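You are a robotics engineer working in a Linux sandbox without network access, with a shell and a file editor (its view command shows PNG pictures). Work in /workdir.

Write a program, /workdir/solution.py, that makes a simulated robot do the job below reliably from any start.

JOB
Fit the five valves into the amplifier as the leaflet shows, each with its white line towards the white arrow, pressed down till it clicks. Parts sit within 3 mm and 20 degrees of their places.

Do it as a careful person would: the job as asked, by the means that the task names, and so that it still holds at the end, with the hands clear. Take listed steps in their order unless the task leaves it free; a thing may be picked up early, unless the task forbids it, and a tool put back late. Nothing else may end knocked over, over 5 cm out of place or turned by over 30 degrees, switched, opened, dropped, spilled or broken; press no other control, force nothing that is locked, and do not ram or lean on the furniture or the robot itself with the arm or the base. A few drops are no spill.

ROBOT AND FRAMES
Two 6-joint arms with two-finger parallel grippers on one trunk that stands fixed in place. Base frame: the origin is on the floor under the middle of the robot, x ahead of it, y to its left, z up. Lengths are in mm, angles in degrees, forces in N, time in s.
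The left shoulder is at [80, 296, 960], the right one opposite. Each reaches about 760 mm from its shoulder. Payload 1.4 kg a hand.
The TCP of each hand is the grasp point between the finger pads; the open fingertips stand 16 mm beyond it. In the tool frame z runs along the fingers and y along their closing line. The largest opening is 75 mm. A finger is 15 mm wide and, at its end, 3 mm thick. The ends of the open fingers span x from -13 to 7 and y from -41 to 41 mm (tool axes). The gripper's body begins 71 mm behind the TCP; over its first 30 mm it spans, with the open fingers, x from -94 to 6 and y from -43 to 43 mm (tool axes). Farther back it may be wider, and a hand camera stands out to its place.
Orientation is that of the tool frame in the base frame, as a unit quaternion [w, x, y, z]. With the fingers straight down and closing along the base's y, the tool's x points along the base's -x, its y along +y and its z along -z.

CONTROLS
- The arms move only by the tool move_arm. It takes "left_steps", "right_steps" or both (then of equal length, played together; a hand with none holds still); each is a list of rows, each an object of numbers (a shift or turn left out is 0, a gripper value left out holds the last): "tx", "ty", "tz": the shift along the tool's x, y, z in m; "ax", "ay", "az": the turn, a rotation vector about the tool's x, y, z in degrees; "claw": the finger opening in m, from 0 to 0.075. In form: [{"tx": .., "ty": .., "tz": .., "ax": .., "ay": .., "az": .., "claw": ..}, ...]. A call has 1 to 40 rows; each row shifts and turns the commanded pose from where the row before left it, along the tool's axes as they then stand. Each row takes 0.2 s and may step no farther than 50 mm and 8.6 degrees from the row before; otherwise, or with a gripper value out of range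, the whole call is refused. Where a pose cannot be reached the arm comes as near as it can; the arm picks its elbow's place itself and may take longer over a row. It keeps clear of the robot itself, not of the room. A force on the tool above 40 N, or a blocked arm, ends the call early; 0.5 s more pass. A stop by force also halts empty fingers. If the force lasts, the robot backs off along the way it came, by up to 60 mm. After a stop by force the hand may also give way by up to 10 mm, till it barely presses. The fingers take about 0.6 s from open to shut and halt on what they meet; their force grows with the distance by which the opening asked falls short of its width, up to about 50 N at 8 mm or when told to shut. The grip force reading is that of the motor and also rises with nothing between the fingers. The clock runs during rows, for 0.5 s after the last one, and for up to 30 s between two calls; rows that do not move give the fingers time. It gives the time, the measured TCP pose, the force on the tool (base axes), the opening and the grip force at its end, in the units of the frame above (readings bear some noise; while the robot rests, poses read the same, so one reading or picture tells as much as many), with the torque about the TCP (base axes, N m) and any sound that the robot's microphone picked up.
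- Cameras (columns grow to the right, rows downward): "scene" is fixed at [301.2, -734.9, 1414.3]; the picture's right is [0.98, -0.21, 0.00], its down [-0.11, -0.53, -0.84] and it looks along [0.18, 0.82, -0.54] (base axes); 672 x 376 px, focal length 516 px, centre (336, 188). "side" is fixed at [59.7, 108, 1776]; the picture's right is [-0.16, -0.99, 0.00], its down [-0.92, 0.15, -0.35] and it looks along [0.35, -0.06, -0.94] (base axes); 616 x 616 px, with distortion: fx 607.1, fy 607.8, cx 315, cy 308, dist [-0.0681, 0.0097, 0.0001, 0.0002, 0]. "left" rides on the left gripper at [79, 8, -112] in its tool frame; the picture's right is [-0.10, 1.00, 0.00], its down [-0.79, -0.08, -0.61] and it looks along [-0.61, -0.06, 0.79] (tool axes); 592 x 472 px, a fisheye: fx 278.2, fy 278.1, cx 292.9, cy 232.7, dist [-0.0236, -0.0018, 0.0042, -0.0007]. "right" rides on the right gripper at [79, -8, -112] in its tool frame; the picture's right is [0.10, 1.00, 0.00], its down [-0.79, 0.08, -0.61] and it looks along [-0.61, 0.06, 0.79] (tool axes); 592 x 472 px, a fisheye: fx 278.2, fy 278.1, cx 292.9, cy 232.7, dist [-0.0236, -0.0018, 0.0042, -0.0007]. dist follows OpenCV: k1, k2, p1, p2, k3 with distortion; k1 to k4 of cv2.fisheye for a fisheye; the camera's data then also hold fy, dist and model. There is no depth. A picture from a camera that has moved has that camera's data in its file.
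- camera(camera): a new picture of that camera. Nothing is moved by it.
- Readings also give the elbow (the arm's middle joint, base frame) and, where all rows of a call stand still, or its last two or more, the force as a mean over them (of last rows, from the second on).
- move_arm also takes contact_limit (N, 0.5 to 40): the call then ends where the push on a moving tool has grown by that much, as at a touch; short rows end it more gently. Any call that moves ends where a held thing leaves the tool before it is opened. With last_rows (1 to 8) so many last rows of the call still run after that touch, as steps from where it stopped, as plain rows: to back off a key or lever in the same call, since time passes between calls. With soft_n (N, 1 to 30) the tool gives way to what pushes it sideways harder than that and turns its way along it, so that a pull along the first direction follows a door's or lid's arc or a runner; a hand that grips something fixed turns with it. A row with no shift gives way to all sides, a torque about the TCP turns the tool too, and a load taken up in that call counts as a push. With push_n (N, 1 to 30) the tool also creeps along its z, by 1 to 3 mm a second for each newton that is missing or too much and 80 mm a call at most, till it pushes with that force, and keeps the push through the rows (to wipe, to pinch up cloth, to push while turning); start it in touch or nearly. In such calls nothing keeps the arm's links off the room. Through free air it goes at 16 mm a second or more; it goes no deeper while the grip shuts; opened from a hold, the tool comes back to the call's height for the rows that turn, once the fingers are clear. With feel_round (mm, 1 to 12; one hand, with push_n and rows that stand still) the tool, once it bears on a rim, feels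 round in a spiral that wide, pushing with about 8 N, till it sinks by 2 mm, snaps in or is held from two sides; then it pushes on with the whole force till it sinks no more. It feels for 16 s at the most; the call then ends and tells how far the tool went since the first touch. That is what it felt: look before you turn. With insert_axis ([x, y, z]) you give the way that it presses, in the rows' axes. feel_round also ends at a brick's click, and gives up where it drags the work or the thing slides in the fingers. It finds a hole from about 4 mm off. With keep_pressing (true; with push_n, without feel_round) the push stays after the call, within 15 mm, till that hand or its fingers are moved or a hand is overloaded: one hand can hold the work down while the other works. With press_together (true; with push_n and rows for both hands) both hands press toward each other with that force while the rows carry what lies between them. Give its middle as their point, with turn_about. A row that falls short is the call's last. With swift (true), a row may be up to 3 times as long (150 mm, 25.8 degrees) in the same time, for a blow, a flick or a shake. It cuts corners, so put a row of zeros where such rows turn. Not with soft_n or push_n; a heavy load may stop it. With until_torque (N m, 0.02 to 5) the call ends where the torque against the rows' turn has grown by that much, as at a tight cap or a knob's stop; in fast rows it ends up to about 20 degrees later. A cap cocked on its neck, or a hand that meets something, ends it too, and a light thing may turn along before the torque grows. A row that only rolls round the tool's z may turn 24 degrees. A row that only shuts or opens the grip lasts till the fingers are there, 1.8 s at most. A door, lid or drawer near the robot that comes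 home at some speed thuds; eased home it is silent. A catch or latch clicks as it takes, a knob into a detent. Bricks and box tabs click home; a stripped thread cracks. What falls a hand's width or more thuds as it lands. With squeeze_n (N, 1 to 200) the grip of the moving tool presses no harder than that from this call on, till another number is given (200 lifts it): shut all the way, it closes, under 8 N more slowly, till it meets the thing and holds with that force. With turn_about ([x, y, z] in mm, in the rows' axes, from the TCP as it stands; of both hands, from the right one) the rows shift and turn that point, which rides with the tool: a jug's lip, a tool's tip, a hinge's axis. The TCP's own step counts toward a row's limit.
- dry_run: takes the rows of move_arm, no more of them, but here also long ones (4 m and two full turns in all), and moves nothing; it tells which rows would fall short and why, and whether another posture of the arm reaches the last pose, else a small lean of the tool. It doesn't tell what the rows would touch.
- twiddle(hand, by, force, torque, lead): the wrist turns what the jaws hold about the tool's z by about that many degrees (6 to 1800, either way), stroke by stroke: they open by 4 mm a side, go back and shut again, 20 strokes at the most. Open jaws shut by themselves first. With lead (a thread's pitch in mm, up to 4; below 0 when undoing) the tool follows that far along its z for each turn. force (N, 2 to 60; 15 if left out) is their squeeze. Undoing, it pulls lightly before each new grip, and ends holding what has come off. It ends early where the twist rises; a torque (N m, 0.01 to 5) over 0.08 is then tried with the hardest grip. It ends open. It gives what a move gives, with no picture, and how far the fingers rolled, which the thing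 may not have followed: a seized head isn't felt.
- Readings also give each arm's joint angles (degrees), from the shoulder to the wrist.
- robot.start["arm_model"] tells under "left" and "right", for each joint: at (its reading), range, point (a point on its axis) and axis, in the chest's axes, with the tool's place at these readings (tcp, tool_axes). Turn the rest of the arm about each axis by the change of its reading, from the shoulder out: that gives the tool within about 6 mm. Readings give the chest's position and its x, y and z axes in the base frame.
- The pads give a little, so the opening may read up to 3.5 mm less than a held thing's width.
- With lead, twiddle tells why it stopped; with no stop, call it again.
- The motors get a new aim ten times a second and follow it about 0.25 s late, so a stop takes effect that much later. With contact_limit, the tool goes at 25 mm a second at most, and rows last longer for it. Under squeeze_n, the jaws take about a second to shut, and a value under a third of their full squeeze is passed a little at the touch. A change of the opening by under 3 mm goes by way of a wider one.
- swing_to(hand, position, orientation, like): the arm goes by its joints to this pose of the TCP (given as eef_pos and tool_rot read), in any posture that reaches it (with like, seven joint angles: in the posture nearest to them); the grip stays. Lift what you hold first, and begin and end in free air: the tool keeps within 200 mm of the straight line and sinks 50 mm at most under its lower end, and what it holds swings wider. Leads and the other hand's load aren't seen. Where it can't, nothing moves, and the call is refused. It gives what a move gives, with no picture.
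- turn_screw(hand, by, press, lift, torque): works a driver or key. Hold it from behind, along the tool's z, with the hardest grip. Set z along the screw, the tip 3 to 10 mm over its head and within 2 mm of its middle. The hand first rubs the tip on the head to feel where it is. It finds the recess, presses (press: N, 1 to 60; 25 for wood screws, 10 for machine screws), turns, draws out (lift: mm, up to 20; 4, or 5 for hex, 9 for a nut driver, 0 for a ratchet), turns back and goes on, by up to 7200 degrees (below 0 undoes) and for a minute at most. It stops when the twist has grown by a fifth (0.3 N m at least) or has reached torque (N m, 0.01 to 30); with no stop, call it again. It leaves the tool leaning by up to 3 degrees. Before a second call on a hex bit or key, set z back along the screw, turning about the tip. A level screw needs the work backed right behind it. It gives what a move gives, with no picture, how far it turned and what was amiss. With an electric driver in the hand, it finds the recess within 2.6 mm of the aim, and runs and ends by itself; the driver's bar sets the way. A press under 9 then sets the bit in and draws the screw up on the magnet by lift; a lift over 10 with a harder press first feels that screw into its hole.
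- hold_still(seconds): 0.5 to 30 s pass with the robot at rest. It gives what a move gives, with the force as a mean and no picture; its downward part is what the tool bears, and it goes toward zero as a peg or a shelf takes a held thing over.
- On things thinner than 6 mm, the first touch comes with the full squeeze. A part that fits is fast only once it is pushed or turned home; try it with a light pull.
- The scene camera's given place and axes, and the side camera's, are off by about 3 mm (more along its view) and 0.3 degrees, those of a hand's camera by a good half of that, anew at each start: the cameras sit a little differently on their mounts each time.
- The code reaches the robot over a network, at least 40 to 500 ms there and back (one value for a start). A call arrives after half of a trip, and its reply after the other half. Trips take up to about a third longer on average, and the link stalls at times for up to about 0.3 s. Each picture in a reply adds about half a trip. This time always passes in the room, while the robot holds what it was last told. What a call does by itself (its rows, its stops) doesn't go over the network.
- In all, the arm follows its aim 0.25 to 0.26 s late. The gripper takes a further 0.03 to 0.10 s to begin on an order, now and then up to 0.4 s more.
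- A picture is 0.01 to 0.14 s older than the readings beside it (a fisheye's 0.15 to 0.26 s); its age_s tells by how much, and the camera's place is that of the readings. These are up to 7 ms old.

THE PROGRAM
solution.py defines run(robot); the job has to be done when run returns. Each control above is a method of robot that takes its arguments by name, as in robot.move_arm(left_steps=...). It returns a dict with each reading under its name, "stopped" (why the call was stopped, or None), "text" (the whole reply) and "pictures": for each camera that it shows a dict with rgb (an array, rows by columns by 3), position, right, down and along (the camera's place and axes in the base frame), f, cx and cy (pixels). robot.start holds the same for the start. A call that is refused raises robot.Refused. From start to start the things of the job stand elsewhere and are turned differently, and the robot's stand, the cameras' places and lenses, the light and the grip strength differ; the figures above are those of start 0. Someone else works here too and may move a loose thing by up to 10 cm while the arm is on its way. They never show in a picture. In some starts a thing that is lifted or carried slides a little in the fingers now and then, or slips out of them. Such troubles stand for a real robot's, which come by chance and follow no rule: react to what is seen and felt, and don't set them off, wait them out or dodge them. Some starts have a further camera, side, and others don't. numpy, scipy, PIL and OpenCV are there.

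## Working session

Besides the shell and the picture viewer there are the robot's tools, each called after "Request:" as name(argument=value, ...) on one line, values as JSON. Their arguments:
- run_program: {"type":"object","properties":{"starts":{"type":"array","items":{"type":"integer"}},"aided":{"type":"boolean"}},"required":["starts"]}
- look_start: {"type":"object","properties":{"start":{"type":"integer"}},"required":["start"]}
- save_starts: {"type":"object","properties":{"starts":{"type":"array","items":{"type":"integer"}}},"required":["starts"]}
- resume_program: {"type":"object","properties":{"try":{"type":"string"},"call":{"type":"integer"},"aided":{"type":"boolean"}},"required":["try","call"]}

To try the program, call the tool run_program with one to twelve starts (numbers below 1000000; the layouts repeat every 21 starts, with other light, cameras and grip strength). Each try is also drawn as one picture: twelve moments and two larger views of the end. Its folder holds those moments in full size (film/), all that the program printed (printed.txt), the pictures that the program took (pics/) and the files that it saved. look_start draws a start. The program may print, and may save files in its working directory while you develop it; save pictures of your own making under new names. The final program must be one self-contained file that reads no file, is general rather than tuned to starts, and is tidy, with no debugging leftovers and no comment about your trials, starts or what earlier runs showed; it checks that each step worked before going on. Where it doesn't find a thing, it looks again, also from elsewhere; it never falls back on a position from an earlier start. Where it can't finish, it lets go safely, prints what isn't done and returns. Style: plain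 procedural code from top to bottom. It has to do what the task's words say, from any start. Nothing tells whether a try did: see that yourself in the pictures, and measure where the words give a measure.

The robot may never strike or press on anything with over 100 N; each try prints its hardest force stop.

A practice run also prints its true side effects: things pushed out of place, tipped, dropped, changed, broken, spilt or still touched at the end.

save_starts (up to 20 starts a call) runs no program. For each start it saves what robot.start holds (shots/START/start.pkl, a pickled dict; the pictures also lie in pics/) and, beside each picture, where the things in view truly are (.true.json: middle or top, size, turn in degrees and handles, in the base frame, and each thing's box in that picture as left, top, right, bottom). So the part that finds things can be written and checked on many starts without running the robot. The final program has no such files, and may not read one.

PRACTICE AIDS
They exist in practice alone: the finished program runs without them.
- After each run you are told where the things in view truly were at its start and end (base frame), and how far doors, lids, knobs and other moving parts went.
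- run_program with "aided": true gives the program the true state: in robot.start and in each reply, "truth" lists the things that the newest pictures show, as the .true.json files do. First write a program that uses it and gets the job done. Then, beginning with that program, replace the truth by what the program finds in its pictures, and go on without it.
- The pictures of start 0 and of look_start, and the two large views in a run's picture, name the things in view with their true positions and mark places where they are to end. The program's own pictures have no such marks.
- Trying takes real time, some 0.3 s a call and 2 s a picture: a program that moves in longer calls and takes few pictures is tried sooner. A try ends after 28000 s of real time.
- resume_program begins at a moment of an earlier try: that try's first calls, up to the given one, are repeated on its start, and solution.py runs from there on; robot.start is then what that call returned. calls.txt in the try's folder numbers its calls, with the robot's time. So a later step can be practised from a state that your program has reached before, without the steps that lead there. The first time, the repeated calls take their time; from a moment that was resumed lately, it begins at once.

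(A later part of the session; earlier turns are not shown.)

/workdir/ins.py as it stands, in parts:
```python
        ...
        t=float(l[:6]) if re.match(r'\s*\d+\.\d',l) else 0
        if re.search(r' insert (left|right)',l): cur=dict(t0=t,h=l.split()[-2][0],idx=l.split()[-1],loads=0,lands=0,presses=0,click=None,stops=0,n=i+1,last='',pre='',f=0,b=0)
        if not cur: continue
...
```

Request:
run_program(starts=[172,186,196,197,198,201,202,203,205,206,208,209], aided=true)

```text
start 172: the program ran to its end; ended at 1250 s after 634 calls; force stops 0; side effects: none; picture: runs/026_start172/film.png
truly, at the start (base frame, mm): small preamp valve middle [383.0, 136.0, 809.0], turned -70.0 degrees; small preamp valve middle [392.0, 246.0, 809.0], turned -125.0 degrees; brown based power valve middle [387.0, 312.0, 803.0], turned -130.0 degrees; brown based power valve middle [548.0, 225.0, 803.0], turned -38.0 degrees; tall rectifier valve middle [533.0, 300.0, 814.0], turned -111.0 degrees; valve rack middle [432.0, 190.0, 774.0], turned -95.0 degrees; memory stick middle [595.0, 335.0, 764.0], turned 70.0 degrees; computer mouse middle [147.0, 593.0, 783.0], turned 8.0 degrees; valve amplifier middle [550.0, -150.0, 815.0], turned -90.0 degrees; mouse button middle [135.0, 616.0, 794.0], slid to -0.0 (shut 0.0, open 1.0); scroll wheel middle [147.0, 629.0, 786.0], turned to 0.0 degrees (shut 0.0, open 360.0); guitar pick middle [680.0, 399.0, 760.0], turned 0.0 degrees
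truly, at the end (base frame, mm): small preamp valve middle [527.0, -50.0, 841.0], turned -89.0 degrees; small preamp valve middle [527.0, -92.0, 841.0], turned -86.0 degrees; brown based power valve middle [527.0, -194.0, 857.0], turned -90.0 degrees; brown based power valve middle [527.0, -142.0, 857.0], turned -90.0 degrees; tall rectifier valve middle [527.0, -247.0, 867.0], turned -90.0 degrees; computer mouse middle [147.0, 593.0, 783.0], turned 8.0 degrees; drive pedal footswitch middle [594.0, -365.0, 806.0], slid to -0.0 (shut 0.0, open 2.0); valve rack middle [432.0, 190.0, 774.0], turned -95.0 degrees; memory stick middle [595.0, 335.0, 764.0], turned 70.0 degrees; echo pedal middle [630.0, -485.0, 778.0], turned -90.0 degrees; drive pedal middle [630.0, -365.0, 778.0], turned -90.0 degrees; echo time knob middle [666.0, -468.0, 803.0], turned to 135.0 degrees (shut 0.0, open 270.0); drive tone knob middle [666.0, -382.0, 803.0], turned to 135.0 degrees (shut 0.0, open 270.0); echo mix knob middle [666.0, -502.0, 803.0], turned to 135.0 degrees (shut 0.0, open 270.0); drive gain knob middle [666.0, -348.0, 803.0], turned to 135.0 degrees (shut 0.0, open 270.0); valve amplifier middle [550.0, -150.0, 815.0], turned -90.0 degrees
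truly, parts that move: mouse button slides from 0 (shut) to 1 (open) mm: -0 at the start, -0 to -0 on the way, -0 at the end; scroll wheel turns from 0 (shut) to 360 (open) degrees: 0 at the start, 0 to 0 on the way, 0 at the end; drive pedal footswitch slides from 0 (shut) to 2 (open) mm: -0 at the start, -0 to -0 on the way, -0 at the end; drive gain knob turns from 0 (shut) to 270 (open) degrees: 135 at the start, 135 to 135 on the way, 135 at the end; drive tone knob turns from 0 (shut) to 270 (open) degrees: 135 at the start, 135 to 135 on the way, 135 at the end; echo pedal footswitch slides from 0 (shut) to 2 (open) mm: -0 at the start, -0 to -0 on the way, -0 at the end; echo time knob turns from 0 (shut) to 270 (open) degrees: 135 at the start, 135 to 135 on the way, 135 at the end; echo mix knob turns from 0 (shut) to 270 (open) degrees: 135 at the start, 135 to 135 on the way, 135 at the end
All five valves have clicked home.

start 186: the program ran to its end; ended at 987 s after 527 calls; force stops 0; side effects: none; picture: runs/026_start186/film.png
truly, at the start (base frame, mm): small preamp valve middle [474.0, 148.0, 809.0], turned -76.0 degrees; small preamp valve middle [494.0, 256.0, 809.0], turned -131.0 degrees; brown based power valve middle [488.0, 318.0, 804.0], turned 48.0 degrees; brown based power valve middle [593.0, 64.0, 803.0], turned 34.0 degrees; tall rectifier valve middle [481.0, 39.0, 814.0], turned 129.0 degrees; valve rack middle [529.0, 196.0, 774.0], turned -101.0 degrees; computer mouse middle [247.0, 593.0, 783.0], turned 8.0 degrees; mouse button middle [235.0, 616.0, 794.0], slid to -0.0 (shut 0.0, open 1.0); forward arrow key middle [115.0, 564.0, 769.0], slid to -0.0 (shut 0.0, open 2.0); scroll wheel middle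 [247.0, 629.0, 786.0], turned to 0.0 degrees (shut 0.0, open 360.0)
truly, at the end (base frame, mm): small preamp valve middle [627.0, -50.0, 841.0], turned -89.0 degrees; small preamp valve middle [627.0, -92.0, 842.0], turned -89.0 degrees; brown based power valve middle [627.0, -194.0, 857.0], turned -90.0 degrees; brown based power valve middle [626.0, -142.0, 857.0], turned -91.0 degrees; tall rectifier valve middle [627.0, -247.0, 867.0], turned -90.0 degrees; computer mouse middle [247.0, 593.0, 783.0], turned 8.0 degrees; forward arrow key middle [115.0, 564.0, 769.0], slid to -0.0 (shut 0.0, open 2.0); second shift key middle [107.0, 582.0, 770.0], slid to -0.0 (shut 0.0, open 2.0); down arrow key middle [97.0, 563.0, 769.0], slid to -0.0 (shut 0.0, open 2.0); enter key middle [101.0, 600.0, 772.0], slid to -0.0 (shut 0.0, open 2.0); hash key middle [106.0, 618.0, 773.0], slid to -0.0 (shut 0.0, open 2.0); backspace key middle [100.0, 636.0, 774.0], slid to -0.0 (shut 0.0, open 2.0); close bracket key middle [83.0, 617.0, 773.0], slid to -0.0 (shut 0.0, open 2.0); delete key middle [105.0, 652.0, 776.0], slid to -0.0 (shut 0.0, open 2.0); open bracket key middle [65.0, 615.0, 773.0], slid to -0.0 (shut 0.0, open 2.0); equals key middle [73.0, 634.0, 774.0], slid to -0.0 (shut 0.0, open 2.0)
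truly, parts that move: mouse button slides from 0 (shut) to 1 (open) mm: -0 at the start, -0 to -0 on the way, -0 at the end; forward arrow key slides from 0 (shut) to 2 (open) mm: -0 at the start, -0 to -0 on the way, -0 at the end; scroll wheel turns from 0 (shut) to 360 (open) degrees: 0 at the start, 0 to 0 on the way, 0 at the end; second shift key slides from 0 (shut) to 2 (open) mm: -0 at the start, -0 to -0 on the way, -0 at the end; down arrow key slides from 0 (shut) to 2 (open) mm: -0 at the start, -0 to -0 on the way, -0 at the end; enter key slides from 0 (shut) to 2 (open) mm: -0 at the start, -0 to -0 on the way, -0 at the end; back arrow key slides from 0 (shut) to 2 (open) mm: -0 at the start, -0 to -0 on the way, -0 at the end; hash key slides from 0 (shut) to 2 (open) mm: -0 at the start, -0 to -0 on the way, -0 at the end
All five valves have clicked home.

start 196: the program ran to its end; ended at 1172 s after 527 calls; force stops 0; side effects: none; picture: runs/026_start196/film.png
truly, at the start (base frame, mm): small preamp valve middle [397.0, 117.0, 809.0], turned -65.0 degrees; small preamp valve middle [397.0, 227.0, 809.0], turned -120.0 degrees; brown based power valve middle [326.0, 117.0, 803.0], turned -40.0 degrees; brown based power valve middle [388.0, 305.0, 803.0], turned 160.0 degrees; tall rectifier valve middle [563.0, 195.0, 814.0], turned -19.0 degrees; drive pedal footswitch middle [594.0, -365.0, 806.0], slid to -0.0 (shut 0.0, open 2.0); valve amplifier middle [550.0, -150.0, 815.0], turned -90.0 degrees; drive pedal middle [630.0, -365.0, 778.0], turned -90.0 degrees; echo pedal footswitch middle [594.0, -485.0, 806.0], slid to -0.0 (shut 0.0, open 2.0); drive gain knob middle [666.0, -348.0, 803.0], turned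 to 135.0 degrees (shut 0.0, open 270.0); drive tone knob middle [666.0, -382.0, 803.0], turned to 135.0 degrees (shut 0.0, open 270.0); valve rack middle [442.0, 175.0, 774.0], turned -90.0 degrees; echo pedal middle [630.0, -485.0, 778.0], turned -90.0 degrees; echo time knob middle [666.0, -468.0, 803.0], turned to 135.0 degrees (shut 0.0, open 270.0); patch lead plug middle [699.0, -381.0, 778.0], turned -90.0 degrees; echo mix knob middle [666.0, -502.0, 803.0], turned to 135.0 degrees (shut 0.0, open 270.0)
truly, at the end (base frame, mm): small preamp valve middle [528.0, -50.0, 841.0], turned -89.0 degrees; small preamp valve middle [527.0, -93.0, 841.0], turned -94.0 degrees; brown based power valve middle [527.0, -142.0, 857.0], turned -90.0 degrees; brown based power valve middle [527.0, -194.0, 857.0], turned -90.0 degrees; tall rectifier valve middle [526.0, -247.0, 867.0], turned -97.0 degrees; computer mouse middle [147.0, 593.0, 783.0], turned 8.0 degrees; echo pedal footswitch middle [594.0, -485.0, 806.0], slid to -0.0 (shut 0.0, open 2.0); drive pedal footswitch middle [594.0, -365.0, 806.0], slid to -0.0 (shut 0.0, open 2.0); valve rack middle [442.0, 175.0, 774.0], turned -90.0 degrees; memory stick middle [595.0, 335.0, 764.0], turned 70.0 degrees; echo pedal middle [630.0, -485.0, 778.0], turned -90.0 degrees; drive pedal middle [630.0, -365.0, 778.0], turned -90.0 degrees; echo time knob middle [666.0, -468.0, 803.0], turned to 135.0 degrees (shut 0.0, open 270.0); drive tone knob middle [666.0, -382.0, 803.0], turned to 135.0 degrees (shut 0.0, open 270.0); echo mix knob middle [666.0, -502.0, 803.0], turned to 135.0 degrees (shut 0.0, open 270.0); drive gain knob middle [666.0, -348.0, 803.0], turned to 135.0 degrees (shut 0.0, open 270.0)
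truly, parts that move: drive pedal footswitch slides from 0 (shut) to 2 (open) mm: -0 at the start, -0 to -0 on the way, -0 at the end; echo pedal footswitch slides from 0 (shut) to 2 (open) mm: -0 at the start, -0 to -0 on the way, -0 at the end; drive gain knob turns from 0 (shut) to 270 (open) degrees: 135 at the start, 135 to 135 on the way, 135 at the end; drive tone knob turns from 0 (shut) to 270 (open) degrees: 135 at the start, 135 to 135 on the way, 135 at the end; echo time knob turns from 0 (shut) to 270 (open) degrees: 135 at the start, 135 to 135 on the way, 135 at the end; echo mix knob turns from 0 (shut) to 270 (open) degrees: 135 at the start, 135 to 135 on the way, 135 at the end; mouse button slides from 0 (shut) to 1 (open) mm: -0 at the start, -0 to -0 on the way, -0 at the end; scroll wheel turns from 0 (shut) to 360 (open) degrees: 0 at the start, 0 to 0 on the way, 0 at the end
All five valves have clicked home.

start 197: the program ran to its end; ended at 906 s after 474 calls; force stops 0; side effects: none; picture: runs/026_start197/film.png
truly, at the start (base frame, mm): small preamp valve middle [402.0, 69.0, 809.0], turned -77.0 degrees; small preamp valve middle [426.0, 177.0, 809.0], turned -132.0 degrees; brown based power valve middle [540.0, 248.0, 803.0], turned -97.0 degrees; brown based power valve middle [318.0, 122.0, 803.0], turned 122.0 degrees; tall rectifier valve middle [322.0, 54.0, 814.0], turned 71.0 degrees; valve rack middle [459.0, 116.0, 774.0], turned -102.0 degrees; valve amplifier middle [550.0, -150.0, 815.0], turned -90.0 degrees; memory stick middle [595.0, 335.0, 764.0], turned 70.0 degrees; computer mouse middle [147.0, 593.0, 783.0], turned 8.0 degrees
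truly, at the end (base frame, mm): small preamp valve middle [527.0, -50.0, 841.0], turned -89.0 degrees; small preamp valve middle [527.0, -92.0, 841.0], turned -89.0 degrees; brown based power valve middle [526.0, -194.0, 857.0], turned -90.0 degrees; brown based power valve middle [526.0, -142.0, 857.0], turned -90.0 degrees; tall rectifier valve middle [527.0, -247.0, 867.0], turned -90.0 degrees; echo pedal footswitch middle [594.0, -485.0, 806.0], slid to -0.0 (shut 0.0, open 2.0); drive pedal footswitch middle [594.0, -365.0, 806.0], slid to -0.0 (shut 0.0, open 2.0); memory stick middle [595.0, 335.0, 764.0], turned 70.0 degrees; echo pedal middle [630.0, -485.0, 778.0], turned -90.0 degrees; drive pedal middle [630.0, -365.0, 778.0], turned -90.0 degrees; echo time knob middle [666.0, -468.0, 803.0], turned to 135.0 degrees (shut 0.0, open 270.0); echo mix knob middle [666.0, -502.0, 803.0], turned to 135.0 degrees (shut 0.0, open 270.0); drive tone knob middle [666.0, -382.0, 803.0], turned to 135.0 degrees (shut 0.0, open 270.0); drive gain knob middle [666.0, -348.0, 803.0], turned to 135.0 degrees (shut 0.0, open 270.0); valve rack middle [459.0, 116.0, 774.0], turned -102.0 degrees; valve amplifier middle [550.0, -150.0, 815.0], turned -90.0 degrees
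truly, parts that move: mouse button slides from 0 (shut) to 1 (open) mm: -0 at the start, -0 to -0 on the way, -0 at the end; scroll wheel turns from 0 (shut) to 360 (open) degrees: 0 at the start, 0 to 0 on the way, 0 at the end; drive pedal footswitch slides from 0 (shut) to 2 (open) mm: -0 at the start, -0 to -0 on the way, -0 at the end; drive gain knob turns from 0 (shut) to 270 (open) degrees: 135 at the start, 135 to 135 on the way, 135 at the end; drive tone knob turns from 0 (shut) to 270 (open) degrees: 135 at the start, 135 to 135 on the way, 135 at the end; echo pedal footswitch slides from 0 (shut) to 2 (open) mm: -0 at the start, -0 to -0 on the way, -0 at the end; echo time knob turns from 0 (shut) to 270 (open) degrees: 135 at the start, 135 to 135 on the way, 135 at the end; echo mix knob turns from 0 (shut) to 270 (open) degrees: 135 at the start, 135 to 135 on the way, 135 at the end
All five valves have clicked home.

start 198: the program ran to its end; ended at 1633 s after 749 calls; force stops 0; side effects: none; picture: runs/026_start198/film.png
truly, at the start (base frame, mm): small preamp valve middle [383.0, 177.0, 809.0], turned -65.0 degrees; small preamp valve middle [384.0, 287.0, 809.0], turned -120.0 degrees; brown based power valve middle [494.0, 83.0, 803.0], turned -116.0 degrees; brown based power valve middle [316.0, 266.0, 803.0], turned -172.0 degrees; tall rectifier valve middle [534.0, 299.0, 814.0], turned -70.0 degrees; drive pedal footswitch middle [594.0, -315.0, 806.0], slid to -0.0 (shut 0.0, open 2.0); echo pedal footswitch middle [594.0, -435.0, 806.0], slid to -0.0 (shut 0.0, open 2.0); drive pedal middle [630.0, -315.0, 778.0], turned -90.0 degrees; valve rack middle [428.0, 234.0, 774.0], turned -90.0 degrees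; valve amplifier middle [550.0, -100.0, 815.0], turned -90.0 degrees; drive gain knob middle [666.0, -298.0, 803.0], turned to 135.0 degrees (shut 0.0, open 270.0); drive tone knob middle [666.0, -332.0, 803.0], turned to 135.0 degrees (shut 0.0, open 270.0); echo pedal middle [630.0, -435.0, 778.0], turned -90.0 degrees; echo time knob middle [666.0, -418.0, 803.0], turned to 135.0 degrees (shut 0.0, open 270.0); echo mix knob middle [666.0, -452.0, 803.0], turned to 135.0 degrees (shut 0.0, open 270.0); patch lead plug middle [699.0, -331.0, 778.0], turned -90.0 degrees
truly, at the end (base frame, mm): small preamp valve middle [527.0, 0.0, 841.0], turned -88.0 degrees; small preamp valve middle [527.0, -42.0, 841.0], turned -89.0 degrees; brown based power valve middle [526.0, -92.0, 857.0], turned -90.0 degrees; brown based power valve middle [526.0, -144.0, 857.0], turned -89.0 degrees; tall rectifier valve middle [527.0, -198.0, 867.0], turned -90.0 degrees; valve rack middle [428.0, 234.0, 774.0], turned -90.0 degrees; drive pedal footswitch middle [594.0, -315.0, 806.0], slid to -0.0 (shut 0.0, open 2.0); computer mouse middle [147.0, 643.0, 783.0], turned 8.0 degrees; memory stick middle [595.0, 385.0, 764.0], turned 70.0 degrees; echo pedal middle [630.0, -435.0, 778.0], turned -90.0 degrees; echo mix knob middle [666.0, -452.0, 803.0], turned to 135.0 degrees (shut 0.0, open 270.0); echo time knob middle [666.0, -418.0, 803.0], turned to 135.0 degrees (shut 0.0, open 270.0); drive pedal middle [630.0, -315.0, 778.0], turned -90.0 degrees; drive tone knob middle [666.0, -332.0, 803.0], turned to 135.0 degrees (shut 0.0, open 270.0); drive gain knob middle [666.0, -298.0, 803.0], turned to 135.0 degrees (shut 0.0, open 270.0); guitar pick middle [680.0, 449.0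, 760.0], turned 0.0 degrees
truly, parts that move: drive pedal footswitch slides from 0 (shut) to 2 (open) mm: -0 at the start, -0 to -0 on the way, -0 at the end; echo pedal footswitch slides from 0 (shut) to 2 (open) mm: -0 at the start, -0 to -0 on the way, -0 at the end; drive gain knob turns from 0 (shut) to 270 (open) degrees: 135 at the start, 135 to 135 on the way, 135 at the end; drive tone knob turns from 0 (shut) to 270 (open) degrees: 135 at the start, 135 to 135 on the way, 135 at the end; echo time knob turns from 0 (shut) to 270 (open) degrees: 135 at the start, 135 to 135 on the way, 135 at the end; echo mix knob turns from 0 (shut) to 270 (open) degrees: 135 at the start, 135 to 135 on the way, 135 at the end; mouse button slides from 0 (shut) to 1 (open) mm: -0 at the start, -0 to -0 on the way, -0 at the end; scroll wheel turns from 0 (shut) to 360 (open) degrees: 0 at the start, 0 to 0 on the way, 0 at the end
All five valves have clicked home.

start 201: the program ran to its end; ended at 1023 s after 550 calls; force stops 0; side effects: none; picture: runs/026_start201/film.png
truly, at the start (base frame, mm): small preamp valve middle [357.0, 106.0, 809.0], turned -63.0 degrees; small preamp valve middle [353.0, 216.0, 809.0], turned -118.0 degrees; brown based power valve middle [561.0, 160.0, 803.0], turned 61.0 degrees; brown based power valve middle [490.0, 269.0, 803.0], turned 0.0 degrees; tall rectifier valve middle [416.0, 53.0, 814.0], turned 50.0 degrees; valve rack middle [400.0, 166.0, 774.0], turned -88.0 degrees; valve amplifier middle [550.0, -150.0, 815.0], turned -90.0 degrees; memory stick middle [595.0, 335.0, 764.0], turned 70.0 degrees; computer mouse middle [147.0, 593.0, 783.0], turned 8.0 degrees; mouse button middle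 [135.0, 616.0, 794.0], slid to -0.0 (shut 0.0, open 1.0)
truly, at the end (base frame, mm): small preamp valve middle [527.0, -50.0, 841.0], turned -89.0 degrees; small preamp valve middle [527.0, -92.0, 841.0], turned -87.0 degrees; brown based power valve middle [527.0, -142.0, 857.0], turned -89.0 degrees; brown based power valve middle [527.0, -194.0, 857.0], turned -90.0 degrees; tall rectifier valve middle [528.0, -246.0, 867.0], turned -90.0 degrees; drive pedal footswitch middle [594.0, -365.0, 806.0], slid to -0.0 (shut 0.0, open 2.0); valve rack middle [400.0, 166.0, 774.0], turned -88.0 degrees; memory stick middle [595.0, 335.0, 764.0], turned 70.0 degrees; echo pedal middle [630.0, -485.0, 778.0], turned -90.0 degrees; drive pedal middle [630.0, -365.0, 778.0], turned -90.0 degrees; echo time knob middle [666.0, -468.0, 803.0], turned to 135.0 degrees (shut 0.0, open 270.0); drive tone knob middle [666.0, -382.0, 803.0], turned to 135.0 degrees (shut 0.0, open 270.0); echo mix knob middle [666.0, -502.0, 803.0], turned to 135.0 degrees (shut 0.0, open 270.0); drive gain knob middle [666.0, -348.0, 803.0], turned to 135.0 degrees (shut 0.0, open 270.0); valve amplifier middle [550.0, -150.0, 815.0], turned -90.0 degrees; guitar pick middle [680.0, 399.0, 760.0], turned 0.0 degrees
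truly, parts that move: mouse button slides from 0 (shut) to 1 (open) mm: -0 at the start, -0 to -0 on the way, -0 at the end; scroll wheel turns from 0 (shut) to 360 (open) degrees: 0 at the start, 0 to 0 on the way, 0 at the end; drive pedal footswitch slides from 0 (shut) to 2 (open) mm: -0 at the start, -0 to -0 on the way, -0 at the end; drive gain knob turns from 0 (shut) to 270 (open) degrees: 135 at the start, 135 to 135 on the way, 135 at the end; drive tone knob turns from 0 (shut) to 270 (open) degrees: 135 at the start, 135 to 135 on the way, 135 at the end; echo pedal footswitch slides from 0 (shut) to 2 (open) mm: -0 at the start, -0 to -0 on the way, -0 at the end; echo time knob turns from 0 (shut) to 270 (open) degrees: 135 at the start, 135 to 135 on the way, 135 at the end; echo mix knob turns from 0 (shut) to 270 (open) degrees: 135 at the start, 135 to 135 on the way, 135 at the end
All five valves have clicked home.

start 202: the program ran to its end; ended at 1050 s after 458 calls; force stops 0; side effects: none; picture: runs/026_start202/film.png
truly, at the start (base frame, mm): small preamp valve middle [360.0, 79.0, 809.0], turned -70.0 degrees; small preamp valve middle [370.0, 189.0, 809.0], turned -125.0 degrees; brown based power valve middle [488.0, 300.0, 803.0], turned 32.0 degrees; brown based power valve middle [570.0, 243.0, 803.0], turned 94.0 degrees; tall rectifier valve middle [551.0, 112.0, 814.0], turned -49.0 degrees; valve rack middle [410.0, 133.0, 774.0], turned -95.0 degrees; valve amplifier middle [550.0, -150.0, 815.0], turned -90.0 degrees; memory stick middle [595.0, 335.0, 764.0], turned 70.0 degrees; computer mouse middle [147.0, 593.0, 783.0], turned 8.0 degrees; mouse button middle [135.0, 616.0, 794.0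], slid to -0.0 (shut 0.0, open 1.0); scroll wheel middle [147.0, 629.0, 786.0], turned to 0.0 degrees (shut 0.0, open 360.0)
truly, at the end (base frame, mm): small preamp valve middle [526.0, -50.0, 841.0], turned -87.0 degrees; small preamp valve middle [527.0, -92.0, 841.0], turned -90.0 degrees; brown based power valve middle [526.0, -194.0, 857.0], turned -89.0 degrees; brown based power valve middle [526.0, -142.0, 857.0], turned -88.0 degrees; tall rectifier valve middle [527.0, -247.0, 867.0], turned -90.0 degrees; echo pedal footswitch middle [594.0, -485.0, 806.0], slid to -0.0 (shut 0.0, open 2.0); computer mouse middle [147.0, 593.0, 783.0], turned 8.0 degrees; drive pedal footswitch middle [594.0, -365.0, 806.0], slid to -0.0 (shut 0.0, open 2.0); mouse button middle [135.0, 616.0, 794.0], slid to -0.0 (shut 0.0, open 1.0); memory stick middle [595.0, 335.0, 764.0], turned 70.0 degrees; echo pedal middle [630.0, -485.0, 778.0], turned -90.0 degrees; drive pedal middle [630.0, -365.0, 778.0], turned -90.0 degrees; valve rack middle [410.0, 133.0, 774.0], turned -95.0 degrees; echo time knob middle [666.0, -468.0, 803.0], turned to 135.0 degrees (shut 0.0, open 270.0); echo mix knob middle [666.0, -502.0, 803.0], turned to 135.0 degrees (shut 0.0, open 270.0); drive tone knob middle [666.0, -382.0, 803.0], turned to 135.0 degrees (shut 0.0, open 270.0)
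truly, parts that move: mouse button slides from 0 (shut) to 1 (open) mm: -0 at the start, -0 to -0 on the way, -0 at the end; scroll wheel turns from 0 (shut) to 360 (open) degrees: 0 at the start, 0 to 0 on the way, 0 at the end; forward arrow key slides from 0 (shut) to 2 (open) mm: -0 at the start, -0 to -0 on the way, -0 at the end; second shift key slides from 0 (shut) to 2 (open) mm: -0 at the start, -0 to -0 on the way, -0 at the end; down arrow key slides from 0 (shut) to 2 (open) mm: -0 at the start, -0 to -0 on the way, -0 at the end; enter key slides from 0 (shut) to 2 (open) mm: -0 at the start, -0 to -0 on the way, -0 at the end; drive pedal footswitch slides from 0 (shut) to 2 (open) mm: -0 at the start, -0 to -0 on the way, -0 at the end; drive gain knob turns from 0 (shut) to 270 (open) degrees: 135 at the start, 135 to 135 on the way, 135 at the end
All five valves have clicked home.

start 203: the program ran to its end; ended at 932 s after 418 calls; force stops 0; side effects: none; picture: runs/026_start203/film.png
truly, at the start (base frame, mm): small preamp valve middle [363.0, 175.0, 809.0], turned -73.0 degrees; small preamp valve middle [378.0, 284.0, 809.0], turned -128.0 degrees; brown based power valve middle [387.0, 348.0, 803.0], turned -78.0 degrees; brown based power valve middle [479.0, 376.0, 803.0], turned 103.0 degrees; tall rectifier valve middle [558.0, 268.0, 814.0], turned -149.0 degrees; drive pedal footswitch middle [594.0, -315.0, 806.0], slid to -0.0 (shut 0.0, open 2.0); echo pedal footswitch middle [594.0, -435.0, 806.0], slid to -0.0 (shut 0.0, open 2.0); drive pedal middle [630.0, -315.0, 778.0], turned -90.0 degrees; valve amplifier middle [550.0, -100.0, 815.0], turned -90.0 degrees; drive gain knob middle [666.0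, -298.0, 803.0], turned to 135.0 degrees (shut 0.0, open 270.0); drive tone knob middle [666.0, -332.0, 803.0], turned to 135.0 degrees (shut 0.0, open 270.0); echo pedal middle [630.0, -435.0, 778.0], turned -90.0 degrees; echo time knob middle [666.0, -418.0, 803.0], turned to 135.0 degrees (shut 0.0, open 270.0); valve rack middle [415.0, 227.0, 774.0], turned -98.0 degrees; echo mix knob middle [666.0, -452.0, 803.0], turned to 135.0 degrees (shut 0.0, open 270.0); patch lead plug middle [699.0, -331.0, 778.0], turned -90.0 degrees
truly, at the end (base frame, mm): small preamp valve middle [527.0, 0.0, 841.0], turned -89.0 degrees; small preamp valve middle [526.0, -42.0, 841.0], turned -97.0 degrees; brown based power valve middle [527.0, -92.0, 857.0], turned -89.0 degrees; brown based power valve middle [527.0, -144.0, 857.0], turned -90.0 degrees; tall rectifier valve middle [527.0, -197.0, 867.0], turned -90.0 degrees; valve rack middle [415.0, 227.0, 774.0], turned -98.0 degrees; echo pedal footswitch middle [594.0, -435.0, 806.0], slid to -0.0 (shut 0.0, open 2.0); memory stick middle [595.0, 385.0, 764.0], turned 70.0 degrees; computer mouse middle [147.0, 643.0, 783.0], turned 8.0 degrees; drive pedal footswitch middle [594.0, -315.0, 806.0], slid to -0.0 (shut 0.0, open 2.0); echo pedal middle [630.0, -435.0, 778.0], turned -90.0 degrees; echo mix knob middle [666.0, -452.0, 803.0], turned to 135.0 degrees (shut 0.0, open 270.0); echo time knob middle [666.0, -418.0, 803.0], turned to 135.0 degrees (shut 0.0, open 270.0); drive pedal middle [630.0, -315.0, 778.0], turned -90.0 degrees; drive tone knob middle [666.0, -332.0, 803.0], turned to 135.0 degrees (shut 0.0, open 270.0); guitar pick middle [680.0, 449.0, 760.0], turned 0.0 degrees
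truly, parts that move: drive pedal footswitch slides from 0 (shut) to 2 (open) mm: -0 at the start, -0 to -0 on the way, -0 at the end; echo pedal footswitch slides from 0 (shut) to 2 (open) mm: -0 at the start, -0 to -0 on the way, -0 at the end; drive gain knob turns from 0 (shut) to 270 (open) degrees: 135 at the start, 135 to 135 on the way, 135 at the end; drive tone knob turns from 0 (shut) to 270 (open) degrees: 135 at the start, 135 to 135 on the way, 135 at the end; echo time knob turns from 0 (shut) to 270 (open) degrees: 135 at the start, 135 to 135 on the way, 135 at the end; echo mix knob turns from 0 (shut) to 270 (open) degrees: 135 at the start, 135 to 135 on the way, 135 at the end; mouse button slides from 0 (shut) to 1 (open) mm: -0 at the start, -0 to -0 on the way, -0 at the end; scroll wheel turns from 0 (shut) to 360 (open) degrees: 0 at the start, 0 to 0 on the way, 0 at the end
All five valves have clicked home.

start 205: the program ran to its end; ended at 863 s after 449 calls; force stops 0; side effects: none; picture: runs/026_start205/film.png
truly, at the start (base frame, mm): small preamp valve middle [426.0, 185.0, 809.0], turned -75.0 degrees; small preamp valve middle [445.0, 293.0, 809.0], turned -130.0 degrees; brown based power valve middle [334.0, 233.0, 803.0], turned -3.0 degrees; brown based power valve middle [448.0, 70.0, 803.0], turned -68.0 degrees; tall rectifier valve middle [560.0, 109.0, 814.0], turned -80.0 degrees; valve rack middle [481.0, 234.0, 774.0], turned -100.0 degrees; valve amplifier middle [550.0, -100.0, 815.0], turned -90.0 degrees; memory stick middle [595.0, 385.0, 764.0], turned 70.0 degrees
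truly, at the end (base frame, mm): small preamp valve middle [527.0, 0.0, 842.0], turned -90.0 degrees; small preamp valve middle [527.0, -42.0, 841.0], turned -92.0 degrees; brown based power valve middle [526.0, -144.0, 857.0], turned -89.0 degrees; brown based power valve middle [527.0, -92.0, 857.0], turned -90.0 degrees; tall rectifier valve middle [527.0, -196.0, 867.0], turned -90.0 degrees; echo pedal footswitch middle [594.0, -435.0, 806.0], slid to -0.0 (shut 0.0, open 2.0); valve rack middle [481.0, 234.0, 774.0], turned -100.0 degrees; computer mouse middle [147.0, 643.0, 783.0], turned 8.0 degrees; drive pedal footswitch middle [594.0, -315.0, 806.0], slid to -0.0 (shut 0.0, open 2.0); memory stick middle [595.0, 385.0, 764.0], turned 70.0 degrees; echo pedal middle [630.0, -435.0, 778.0], turned -90.0 degrees; echo mix knob middle [666.0, -452.0, 803.0], turned to 135.0 degrees (shut 0.0, open 270.0); echo time knob middle [666.0, -418.0, 803.0], turned to 135.0 degrees (shut 0.0, open 270.0); drive pedal middle [630.0, -315.0, 778.0], turned -90.0 degrees; drive tone knob middle [666.0, -332.0, 803.0], turned to 135.0 degrees (shut 0.0, open 270.0); drive gain knob middle [666.0, -298.0, 803.0], turned to 135.0 degrees (shut 0.0, open 270.0)
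truly, parts that move: drive pedal footswitch slides from 0 (shut) to 2 (open) mm: -0 at the start, -0 to -0 on the way, -0 at the end; drive gain knob turns from 0 (shut) to 270 (open) degrees: 135 at the start, 135 to 135 on the way, 135 at the end; drive tone knob turns from 0 (shut) to 270 (open) degrees: 135 at the start, 135 to 135 on the way, 135 at the end; echo pedal footswitch slides from 0 (shut) to 2 (open) mm: -0 at the start, -0 to -0 on the way, -0 at the end; echo time knob turns from 0 (shut) to 270 (open) degrees: 135 at the start, 135 to 135 on the way, 135 at the end; echo mix knob turns from 0 (shut) to 270 (open) degrees: 135 at the start, 135 to 135 on the way, 135 at the end
All five valves have clicked home.

start 206: the program ran to its end; ended at 878 s after 456 calls; force stops 0; side effects: none; picture: runs/026_start206/film.png
truly, at the start (base frame, mm): small preamp valve middle [388.0, 174.0, 809.0], turned -77.0 degrees; small preamp valve middle [410.0, 282.0, 809.0], turned -132.0 degrees; brown based power valve middle [535.0, 207.0, 803.0], turned 84.0 degrees; brown based power valve middle [517.0, 121.0, 803.0], turned 177.0 degrees; tall rectifier valve middle [420.0, 41.0, 814.0], turned 164.0 degrees; valve rack middle [444.0, 222.0, 774.0], turned -102.0 degrees; valve amplifier middle [550.0, -150.0, 815.0], turned -90.0 degrees; memory stick middle [595.0, 335.0, 764.0], turned 70.0 degrees
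truly, at the end (base frame, mm): small preamp valve middle [527.0, -50.0, 841.0], turned -88.0 degrees; small preamp valve middle [526.0, -92.0, 841.0], turned -96.0 degrees; brown based power valve middle [526.0, -194.0, 857.0], turned -89.0 degrees; brown based power valve middle [526.0, -142.0, 857.0], turned -90.0 degrees; tall rectifier valve middle [526.0, -247.0, 867.0], turned -91.0 degrees; computer mouse middle [147.0, 593.0, 783.0], turned 8.0 degrees; mouse button middle [135.0, 616.0, 794.0], slid to -0.0 (shut 0.0, open 1.0); valve rack middle [444.0, 222.0, 774.0], turned -102.0 degrees; scroll wheel middle [147.0, 629.0, 786.0], turned to 0.0 degrees (shut 0.0, open 360.0); echo pedal footswitch middle [594.0, -485.0, 806.0], slid to -0.0 (shut 0.0, open 2.0); drive pedal footswitch middle [594.0, -365.0, 806.0], slid to -0.0 (shut 0.0, open 2.0); memory stick middle [595.0, 335.0, 764.0], turned 70.0 degrees; echo pedal middle [630.0, -485.0, 778.0], turned -90.0 degrees; drive pedal middle [630.0, -365.0, 778.0], turned -90.0 degrees; echo time knob middle [666.0, -468.0, 803.0], turned to 135.0 degrees (shut 0.0, open 270.0); echo mix knob middle [666.0, -502.0, 803.0], turned to 135.0 degrees (shut 0.0, open 270.0)
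truly, parts that move: mouse button slides from 0 (shut) to 1 (open) mm: -0 at the start, -0 to -0 on the way, -0 at the end; scroll wheel turns from 0 (shut) to 360 (open) degrees: 0 at the start, 0 to 0 on the way, 0 at the end; forward arrow key slides from 0 (shut) to 2 (open) mm: -0 at the start, -0 to -0 on the way, -0 at the end; second shift key slides from 0 (shut) to 2 (open) mm: -0 at the start, -0 to -0 on the way, -0 at the end; down arrow key slides from 0 (shut) to 2 (open) mm: -0 at the start, -0 to -0 on the way, -0 at the end; enter key slides from 0 (shut) to 2 (open) mm: -0 at the start, -0 to -0 on the way, -0 at the end; drive pedal footswitch slides from 0 (shut) to 2 (open) mm: -0 at the start, -0 to -0 on the way, -0 at the end; drive gain knob turns from 0 (shut) to 270 (open) degrees: 135 at the start, 135 to 135 on the way, 135 at the end
All five valves have clicked home.

start 208: the program ran to its end; ended at 872 s after 404 calls; force stops 0; side effects: none; picture: runs/026_start208/film.png
truly, at the start (base frame, mm): small preamp valve middle [468.0, 116.0, 809.0], turned -51.0 degrees; small preamp valve middle [442.0, 223.0, 809.0], turned -106.0 degrees; brown based power valve middle [327.0, 245.0, 803.0], turned 172.0 degrees; brown based power valve middle [339.0, 130.0, 803.0], turned 63.0 degrees; tall rectifier valve middle [399.0, 286.0, 814.0], turned -140.0 degrees; valve rack middle [498.0, 183.0, 774.0], turned -76.0 degrees; valve amplifier middle [550.0, -100.0, 815.0], turned -90.0 degrees; memory stick middle [595.0, 385.0, 764.0], turned 70.0 degrees
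truly, at the end (base frame, mm): small preamp valve middle [527.0, 0.0, 841.0], turned -89.0 degrees; small preamp valve middle [527.0, -42.0, 841.0], turned -92.0 degrees; brown based power valve middle [527.0, -144.0, 857.0], turned -89.0 degrees; brown based power valve middle [527.0, -92.0, 857.0], turned -90.0 degrees; tall rectifier valve middle [527.0, -197.0, 867.0], turned -90.0 degrees; echo pedal footswitch middle [594.0, -435.0, 806.0], slid to -0.0 (shut 0.0, open 2.0); memory stick middle [595.0, 385.0, 764.0], turned 70.0 degrees; drive pedal footswitch middle [594.0, -315.0, 806.0], slid to -0.0 (shut 0.0, open 2.0); valve rack middle [498.0, 183.0, 774.0], turned -76.0 degrees; computer mouse middle [147.0, 643.0, 783.0], turned 8.0 degrees; echo pedal middle [630.0, -435.0, 778.0], turned -90.0 degrees; echo mix knob middle [666.0, -452.0, 803.0], turned to 135.0 degrees (shut 0.0, open 270.0); echo time knob middle [666.0, -418.0, 803.0], turned to 135.0 degrees (shut 0.0, open 270.0); drive pedal middle [630.0, -315.0, 778.0], turned -90.0 degrees; guitar pick middle [680.0, 449.0, 760.0], turned 0.0 degrees; drive tone knob middle [666.0, -332.0, 803.0], turned to 135.0 degrees (shut 0.0, open 270.0)
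truly, parts that move: mouse button slides from 0 (shut) to 1 (open) mm: -0 at the start, -0 to -0 on the way, -0 at the end; scroll wheel turns from 0 (shut) to 360 (open) degrees: 0 at the start, 0 to 0 on the way, 0 at the end; forward arrow key slides from 0 (shut) to 2 (open) mm: -0 at the start, -0 to -0 on the way, -0 at the end; drive pedal footswitch slides from 0 (shut) to 2 (open) mm: -0 at the start, -0 to -0 on the way, -0 at the end; drive gain knob turns from 0 (shut) to 270 (open) degrees: 135 at the start, 135 to 135 on the way, 135 at the end; drive tone knob turns from 0 (shut) to 270 (open) degrees: 135 at the start, 135 to 135 on the way, 135 at the end; echo pedal footswitch slides from 0 (shut) to 2 (open) mm: -0 at the start, -0 to -0 on the way, -0 at the end; echo mix knob turns from 0 (shut) to 270 (open) degrees: 135 at the start, 135 to 135 on the way, 135 at the end
All five valves have clicked home.

start 209: the program ran to its end; ended at 1568 s after 786 calls; force stops 0; side effects: none; picture: runs/026_start209/film.png
truly, at the start (base frame, mm): small preamp valve middle [397.0, 117.0, 809.0], turned -65.0 degrees; small preamp valve middle [397.0, 227.0, 809.0], turned -120.0 degrees; brown based power valve middle [570.0, 202.0, 803.0], turned 17.0 degrees; brown based power valve middle [548.0, 294.0, 803.0], turned 106.0 degrees; tall rectifier valve middle [330.0, 140.0, 814.0], turned 125.0 degrees; valve rack middle [442.0, 175.0, 774.0], turned -90.0 degrees; valve amplifier middle [550.0, -150.0, 815.0], turned -90.0 degrees; memory stick middle [595.0, 335.0, 764.0], turned 70.0 degrees; computer mouse middle [147.0, 593.0, 783.0], turned 8.0 degrees; mouse button middle [135.0, 616.0, 794.0], slid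 to -0.0 (shut 0.0, open 1.0); scroll wheel middle [147.0, 629.0, 786.0], turned to 0.0 degrees (shut 0.0, open 360.0)
truly, at the end (base frame, mm): small preamp valve middle [527.0, -50.0, 842.0], turned -88.0 degrees; small preamp valve middle [527.0, -92.0, 842.0], turned -89.0 degrees; brown based power valve middle [526.0, -142.0, 857.0], turned -89.0 degrees; brown based power valve middle [526.0, -194.0, 857.0], turned -89.0 degrees; tall rectifier valve middle [526.0, -247.0, 867.0], turned -90.0 degrees; computer mouse middle [147.0, 593.0, 783.0], turned 8.0 degrees; echo pedal footswitch middle [594.0, -485.0, 806.0], slid to -0.0 (shut 0.0, open 2.0); drive pedal footswitch middle [594.0, -365.0, 806.0], slid to -0.0 (shut 0.0, open 2.0); valve rack middle [442.0, 175.0, 774.0], turned -90.0 degrees; memory stick middle [595.0, 335.0, 764.0], turned 70.0 degrees; echo pedal middle [630.0, -485.0, 778.0], turned -90.0 degrees; drive pedal middle [630.0, -365.0, 778.0], turned -90.0 degrees; echo time knob middle [666.0, -468.0, 803.0], turned to 135.0 degrees (shut 0.0, open 270.0); echo mix knob middle [666.0, -502.0, 803.0], turned to 135.0 degrees (shut 0.0, open 270.0); drive tone knob middle [666.0, -382.0, 803.0], turned to 135.0 degrees (shut 0.0, open 270.0); drive gain knob middle [666.0, -348.0, 803.0], turned to 135.0 degrees (shut 0.0, open 270.0)
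truly, parts that move: mouse button slides from 0 (shut) to 1 (open) mm: -0 at the start, -0 to -0 on the way, -0 at the end; scroll wheel turns from 0 (shut) to 360 (open) degrees: 0 at the start, 0 to 0 on the way, 0 at the end; drive pedal footswitch slides from 0 (shut) to 2 (open) mm: -0 at the start, -0 to -0 on the way, -0 at the end; drive gain knob turns from 0 (shut) to 270 (open) degrees: 135 at the start, 135 to 135 on the way, 135 at the end; drive tone knob turns from 0 (shut) to 270 (open) degrees: 135 at the start, 135 to 135 on the way, 135 at the end; echo pedal footswitch slides from 0 (shut) to 2 (open) mm: -0 at the start, -0 to -0 on the way, -0 at the end; echo time knob turns from 0 (shut) to 270 (open) degrees: 135 at the start, 135 to 135 on the way, 135 at the end; echo mix knob turns from 0 (shut) to 270 (open) degrees: 135 at the start, 135 to 135 on the way, 135 at the end
All five valves have clicked home.
```

```bash
cd /workdir; cp -r src src_v4; for d in runs/026_*; do echo "== $d"; grep -nE -- '-> False|FAILED|left the tool|out of reach|thud|Traceback' $d/log.txt | grep -v 'TEXT.*left the tool' | sed -E 's/array|np\.(int|float)64//g; s/ +/ /g' | cut -c1-130 | head -14; done
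```

```text
== runs/026_start172
226: 468.8 insert -> False
227: 468.8 advance -> False
== runs/026_start186
== runs/026_start196
322: 817.2 STOP stopped in row 7 (right hand): the held thing left the tool; the commanded pose is now the measured one
323: 817.2 HEARD thud
325: 822.1 insert -> False
326: 822.1 advance -> False
== runs/026_start197
== runs/026_start198
148: 332.6 insert -> False
149: 332.6 advance -> False
363: 778.0 insert -> False
364: 778.0 advance -> False
== runs/026_start201
== runs/026_start202
== runs/026_start203
== runs/026_start205
== runs/026_start206
== runs/026_start208
== runs/026_start209
217: 481.2 insert -> False
218: 481.2 advance -> False
```

```bash
cd /workdir; python3 ins.py $(ls runs | grep ^026) | awk '{ if ($0 !~ /looks [2-7] lands 1 /) print }' | cut -c1-170; for d in runs/026_*; do echo -n "$(grep -c ' pick_up [lr]' $d/log.txt) "; done
```

```text
10 10 10 9 9 8 8 8 7 8 7 13 Traceback (most recent call last):
  File "/workdir/ins.py", line 18, in <module>
    print(d[-3:],'V%d'%(int(cur['idx'])+1),cur['h'],'L%d'%cur['n'],'%3ds'%(t-cur['t0']),'looks',cur.get('nl'),'lands',cur['lands'],'click',cur['click'],'stops',cur['stops'],'FAIL' if 'False' in l else '',*(m.groups() if m else ()))
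                        ~~~^^^^^^^^^^^^
ValueError: invalid literal for int() with base 10: '0.]'
```

```bash
cd /workdir; sed -i "s/h=l.split()\[-2\]\[0\],idx=l.split()\[-1\]/h=l.split()[2][0],idx=l.split()[3]/" ins.py; python3 ins.py $(ls runs | grep ^026) | awk '{ if ($0 !~ /looks [2-7] lands 1 / || $0 ~ /FAIL/) print }' | cut -c1-170; for a in "172 226" "198 148" "198 363" "209 217"; do set -- $a; echo "== $1"; sed -n "$(($2-9)),$(($2+7))p" runs/026_start$1/log.txt | sed -E 's/array|np\.(int|float)64//g; s/ +/ /g' | cut -c1-190; done
```

```text
172 V2 r L123 123s looks 15 lands 5 click None stops 0 FAIL [ 1.1 0.5 -8. ] [ 0.3 -0.3] -0 [0.48, 0.48] err [ 1.5 0.4 -1. ] tilt 1 z 813 dyaw 0
196 V5 r L321   4s looks None lands 0 click -1 stops 1 FAIL
198 V1 l L38 158s looks 16 lands 5 click None stops 0 FAIL [-0.3 0. -6.8] [-0.3 -0. ] 1 [0.45, 0.45] err [-0.2 0. 0.2] tilt 1 z 813 dyaw 1
198 V2 l L251 129s looks 15 lands 5 click None stops 5 FAIL [ 1. 0.3 -15.6] [-4.9 -0.1] -3 [0.26, 0.28] err [ 4.9 -0.8 -9.7] tilt 13 z 812 dyaw -44
198 V2 r L408  97s looks 13 lands 1 click ('7', '9') stops 0  [ 1.1 0.4 -0.3] [1. 0.6] 1 [0.43, 0.43] err [ 0.9 0.7 -0.3] tilt 2 z 820 dyaw 0
201 V2 r L99 122s looks 21 lands 1 click ('9', '12') stops 0  [ 1.8 -0.4 0.3] [-0.9 -0.7] 0 [0.34, 0.34] err [ 0.7 -0.7 0.2] tilt 2 z 820 dyaw -3
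201 V3 r L230  65s looks 8 lands 1 click ('13', '13') stops 0  [ 1.4 -0.3 -1.6] [-0.1 -0.6] 0 [0.47, 0.47] err [ 1.6 0.3 -0.9] tilt 1 z 823 dyaw -1
201 V4 r L327  67s looks 8 lands 1 click ('15', '15') stops 0  [ 1.3 1.4 -0.4] [-1.1 -0.4] 2 [0.61, 0.62] err [-0.2 0.2 -0.7] tilt 2 z 824 dyaw 0
201 V5 r L423  84s looks 8 lands 1 click ('11', '12') stops 0  [ 1.3 0.3 -1.1] [0.7 0.3] 1 [0.42, 0.41] err [ 0.3 0.6 -1.9] tilt 0 z 824 dyaw 1
205 V2 l L90  61s looks 10 lands 1 click ('7', '9') stops 0  [-0.5 0.4 -1.6] [ 2.9 -0.6] 1 [0.32, 0.32] err [ 0.2 0.1 -0.6] tilt 3 z 818 dyaw 2
209 V1 r L106 133s looks 15 lands 5 click None stops 0 FAIL [ 1.3 -0.1 -7.9] [-0.4 -0.1] 2 [0.43, 0.43] err [ 1.5 -0.2 -0.9] tilt 1 z 813 dyaw -148
== 172
 459.6 pic 73 r [520.3 -91.4 864.6] reg15 q0.68 s0.88 [ 1.6 -0.6 3. ] [-0. -0.4 -0.2]
 459.6 pic 74 l [414. 11.9 954.6] reg15 q0.65 s0.92 [-0.5 -0. 0.1] [0. 0. 0.2]
 459.6 load [ 1.3 0.6 -8. ] ax [-0.1 -0.4] ln -1 [0.45, 0.45] g [26.5 2.2 45.5] w 19.8 err [ 1.5 0.4 -1. ] tilt 1 z 813 dyaw -1
 463.4 press 11 bend 13 [ 1.1 0.1 -8.4] [ 0.3 -0.1 -0.6] [-0.7, -0.5, 14.1]
 464.9 press 13 bend 15 [ 0.6 -0.1 -9. ] [ 0.3 -0. -0.6] [0.9, -0.1, 17.6]
 466.6 press 24 bend 26 [ -4.6 -2.7 -18.7] [-0.5 1.4 -0.5] [-0.7, -1.2, 26.0]
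 468.8 pic 75 r [520.4 -91.7 864.7] reg15 q0.67 s0.95 [-1.5 -0.4 -3. ] [-0. 0.5 0.2]
 468.8 pic 76 l [414.1 12.2 954.1] reg15 q0.63 s0.92 [-0.2 0.5 -0.8] [ 0.1 0.1 -0.1]
 468.8 load [ 1.3 0.8 -8.3] ax [ 0.3 -0.6] ln -1 [0.47, 0.47] g [26.9 2.6 45.7] w 19.8 err [ 1.7 0.5 -1.3] tilt 1 z 813 dyaw -1
 468.8 insert -> False
 468.8 advance -> False
 468.8 free_hand left
 472.8 free_hand right
 479.6 HEARD pop
 482.6 pic 77 r [518.8 -92.4 891.8] reg15 q0.70 s0.99 [-0.6 1.1 -1.1] [-0.2 0. 0. ]
 482.6 load [-0.8 -0.7 19. ] ax [0.6 0.7] ln -1 [0.49, 0.49] g [26.9 2.3 45.4] w 19.8 err [ 1.8 -0.4 -1. ] tilt 1 z 840 dyaw -1
 482.6 plan_staging right ..
== 198
 320.8 pic 51 r [ 512. -148.5 951.4] reg15 q0.76 s0.68 [-0.5 0.1 0.7] [ 0. -0.1 -0. ]
 320.8 load [ 0.2 -0. -7.1] ax [-0.2 -0.1] ln 0 [0.45, 0.45] g [21.7 0.3 42.6] w 19.7 err [ 0.3 -0.1 -0.1] tilt 1 z 813 dyaw 0
 324.9 press 11 bend 12 [-0.4 1. -8.7] [ 0.2 -0. 0.4] [1.9, -1.7, 15.7]
 326.6 press 13 bend 14 [-1. 0.2 -9.1] [ 0.1 -0.1 0.3] [0.4, -1.0, 18.3]
 328.4 press 15 bend 16 [-1. 0.2 -9.1] [ 0.1 -0.1 0.3] [-3.0, 2.4, 18.9]
 330.3 press 24 bend 24 [ -5.2 2.6 -18.3] [0.9 1.3 0.2] [-1.9, 1.2, 25.9]
 332.6 pic 52 l [520.5 2.2 860.5] reg15 q0.65 s0.95 [-0.5 -0.2 -2.1] [-0. 0.4 -0.3]
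 332.6 pic 53 r [ 512.4 -148.4 951.5] reg15 q0.76 s0.68 [ 0.4 0.1 -0.7] [ 0.1 0.2 -0.1]
 332.6 load [-0.1 0. -7. ] ax [-0.5 -0.2] ln 0 [0.42, 0.42] g [21.9 0.2 42.3] w 19.7 err [-0. -0.1 -0. ] tilt 1 z 813 dyaw 0
 332.6 insert -> False
 332.6 advance -> False
 332.6 free_hand left
 341.6 HEARD pop
 344.8 pic 54 l [521.3 1.9 886.7] reg15 q0.67 s1.00 [ 0.1 -0.2 -0.8] [-0. 0.2 0.1]
 344.8 load [ 0.2 -0.3 19.1] ax [-0. -0.4] ln -0 [0.54, 0.54] g [22.2 0.2 42.2] w 19.7 err [-0.5 0.5 0.1] tilt 1 z 839 dyaw 0
 344.8 plan_staging left ..
 344.8 plan_staging -> [10.0, '[417.5 -8. 760. ]', '[-1. -0.2 0. ]']
== 198
 771.7 pic 122 r [ 534.7 -227.5 951.8] reg15 q0.73 s0.84 [-0.8 -0.1 -0.3] [-0.1 0. -0.1]
 771.7 load [ 0.8 2.2 -16.5] ax [-0.3 -4.2] ln -2 [0.26, 0.27] g [40. 2.4 37.3] w 19.7 err [ 4.9 0.2 -10.6] tilt 9 z 812 dyaw -44
 771.7 STOP stopped in row 6 (left hand): the arm was blocked; the commanded pose is now the measured one
 771.7 TEXT move_arm stops so far: 5 | stopped in row 6 (left hand): the arm was blocked; the commanded pose is now the measured one
 776.3 press 24 bend 0 [ 0.6 -0.7 -13.8] [ 1. -1.7 0.3] [-3.9, 4.5, 2.2]
 776.3 TEXT move_arm stops so far: 5
 778.0 pic 123 l [518.4 -36. 857.8] reg15 q0.59 s0.89 [-1.5 0.5 -4. ] [-0. 0.7 -0.3]
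 778.0 pic 124 r [ 535.2 -227.4 951.6] reg15 q0.71 s0.85 [ 0.5 0.1 -0.2] [ 0.1 0.1 -0.1]
 778.0 load [ 0. 0.8 -16.4] ax [-0.1 -0.9] ln -6 [0.25, 0.29] g [40.7 1.6 36.6] w 19.7 err [ 4.3 -0.6 -10.4] tilt 10 z 812 dyaw -47
 778.0 insert -> False
 778.0 advance -> False
 778.0 free_hand left
 790.1 pic 125 l [517.2 -33.6 869. ] reg15 q0.67 s0.94 [ 0.7 0.3 -1.6] [0. 0. 0.1]
 790.1 load [0.9 4.8 3.6] ax [-3.6 -0.5] ln -14 [0.25, 0.35] g [30.6 1.8 34.7] w 19.5 err [ 4.4 -0.5 -1.4] tilt 8 z 823 dyaw -55
 790.1 plan_staging left ..
 790.1 plan_staging -> [12.3, '[420.6 -86.6 760. ]', '[-1. 0.1 0. ]']
 790.1 put_down left [420.6 -86.6 760. ] [0. 0. 1.] [-1. 0.1 0. ]
== 209
 469.8 load [ 1.5 -0.1 -7.9] ax [-0.7 -0.2] ln 1 [0.44, 0.44] g [22.3 1.4 41.7] w 19.6 err [ 1.4 -0.2 -0.9] tilt 1 z 813 dyaw -147
 472.9 press 11 bend 10 [ 1.3 0. -7.8] [ 0.2 -0.6 0.5] [-5.3, -3.6, 12.7]
 474.5 press 13 bend 12 [ 1. -0.2 -8.7] [-0. -0.3 0.5] [-6.3, -4.2, 13.9]
 476.1 press 15 bend 13 [ 0.6 0.7 -8.2] [ 0. -0.3 0.6] [-0.3, 0.3, 19.3]
 477.7 press 17 bend 15 [ 0.7 -1.5 -9.3] [-0.2 -0.1 0.4] [-4.8, -2.4, 18.8]
 479.3 press 24 bend 19 [ -1.6 -2.9 -15.3] [-0.8 0.9 0.4] [-3.4, -1.6, 26.1]
 481.2 pic 71 r [520.7 -43.4 859.7] reg15 q0.64 s0.96 [-2. 2.2 -2.4] [0.1 0.5 0.2]
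 481.2 pic 72 l [545.3 144. 943.7] reg15 q0.51 s0.66 [-2.3 -0.1 1.2] [ 0.3 -0.6 0.2]
 481.2 load [ 1.8 -0. -8.4] ax [ 0.4 -0.6] ln 0 [0.28, 0.28] g [22.8 1.2 42.3] w 19.6 err [ 2.3 -0.3 -1.4] tilt 1 z 813 dyaw -148
 481.2 insert -> False
 481.2 advance -> False
 481.2 free_hand left
 485.1 free_hand right
 493.8 pic 73 r [520. -44.1 885.6] reg15 q0.67 s1.00 [ 0.9 -1.2 -0.9] [-0.1 0.2 -0.1]
 493.8 load [ 0.5 -0.7 17.7] ax [ 0.9 -1. ] ln 12 [0.26, 0.3] g [22.7 1.7 42.1] w 19.6 err [ 2.3 -0.2 -1.3] tilt 2 z 839 dyaw -136
 493.8 plan_staging right ..
 493.8 plan_staging -> [10.0, '[ 382.1 -135.9 760. ]', '[-1. -0.2 -0. ]']
```

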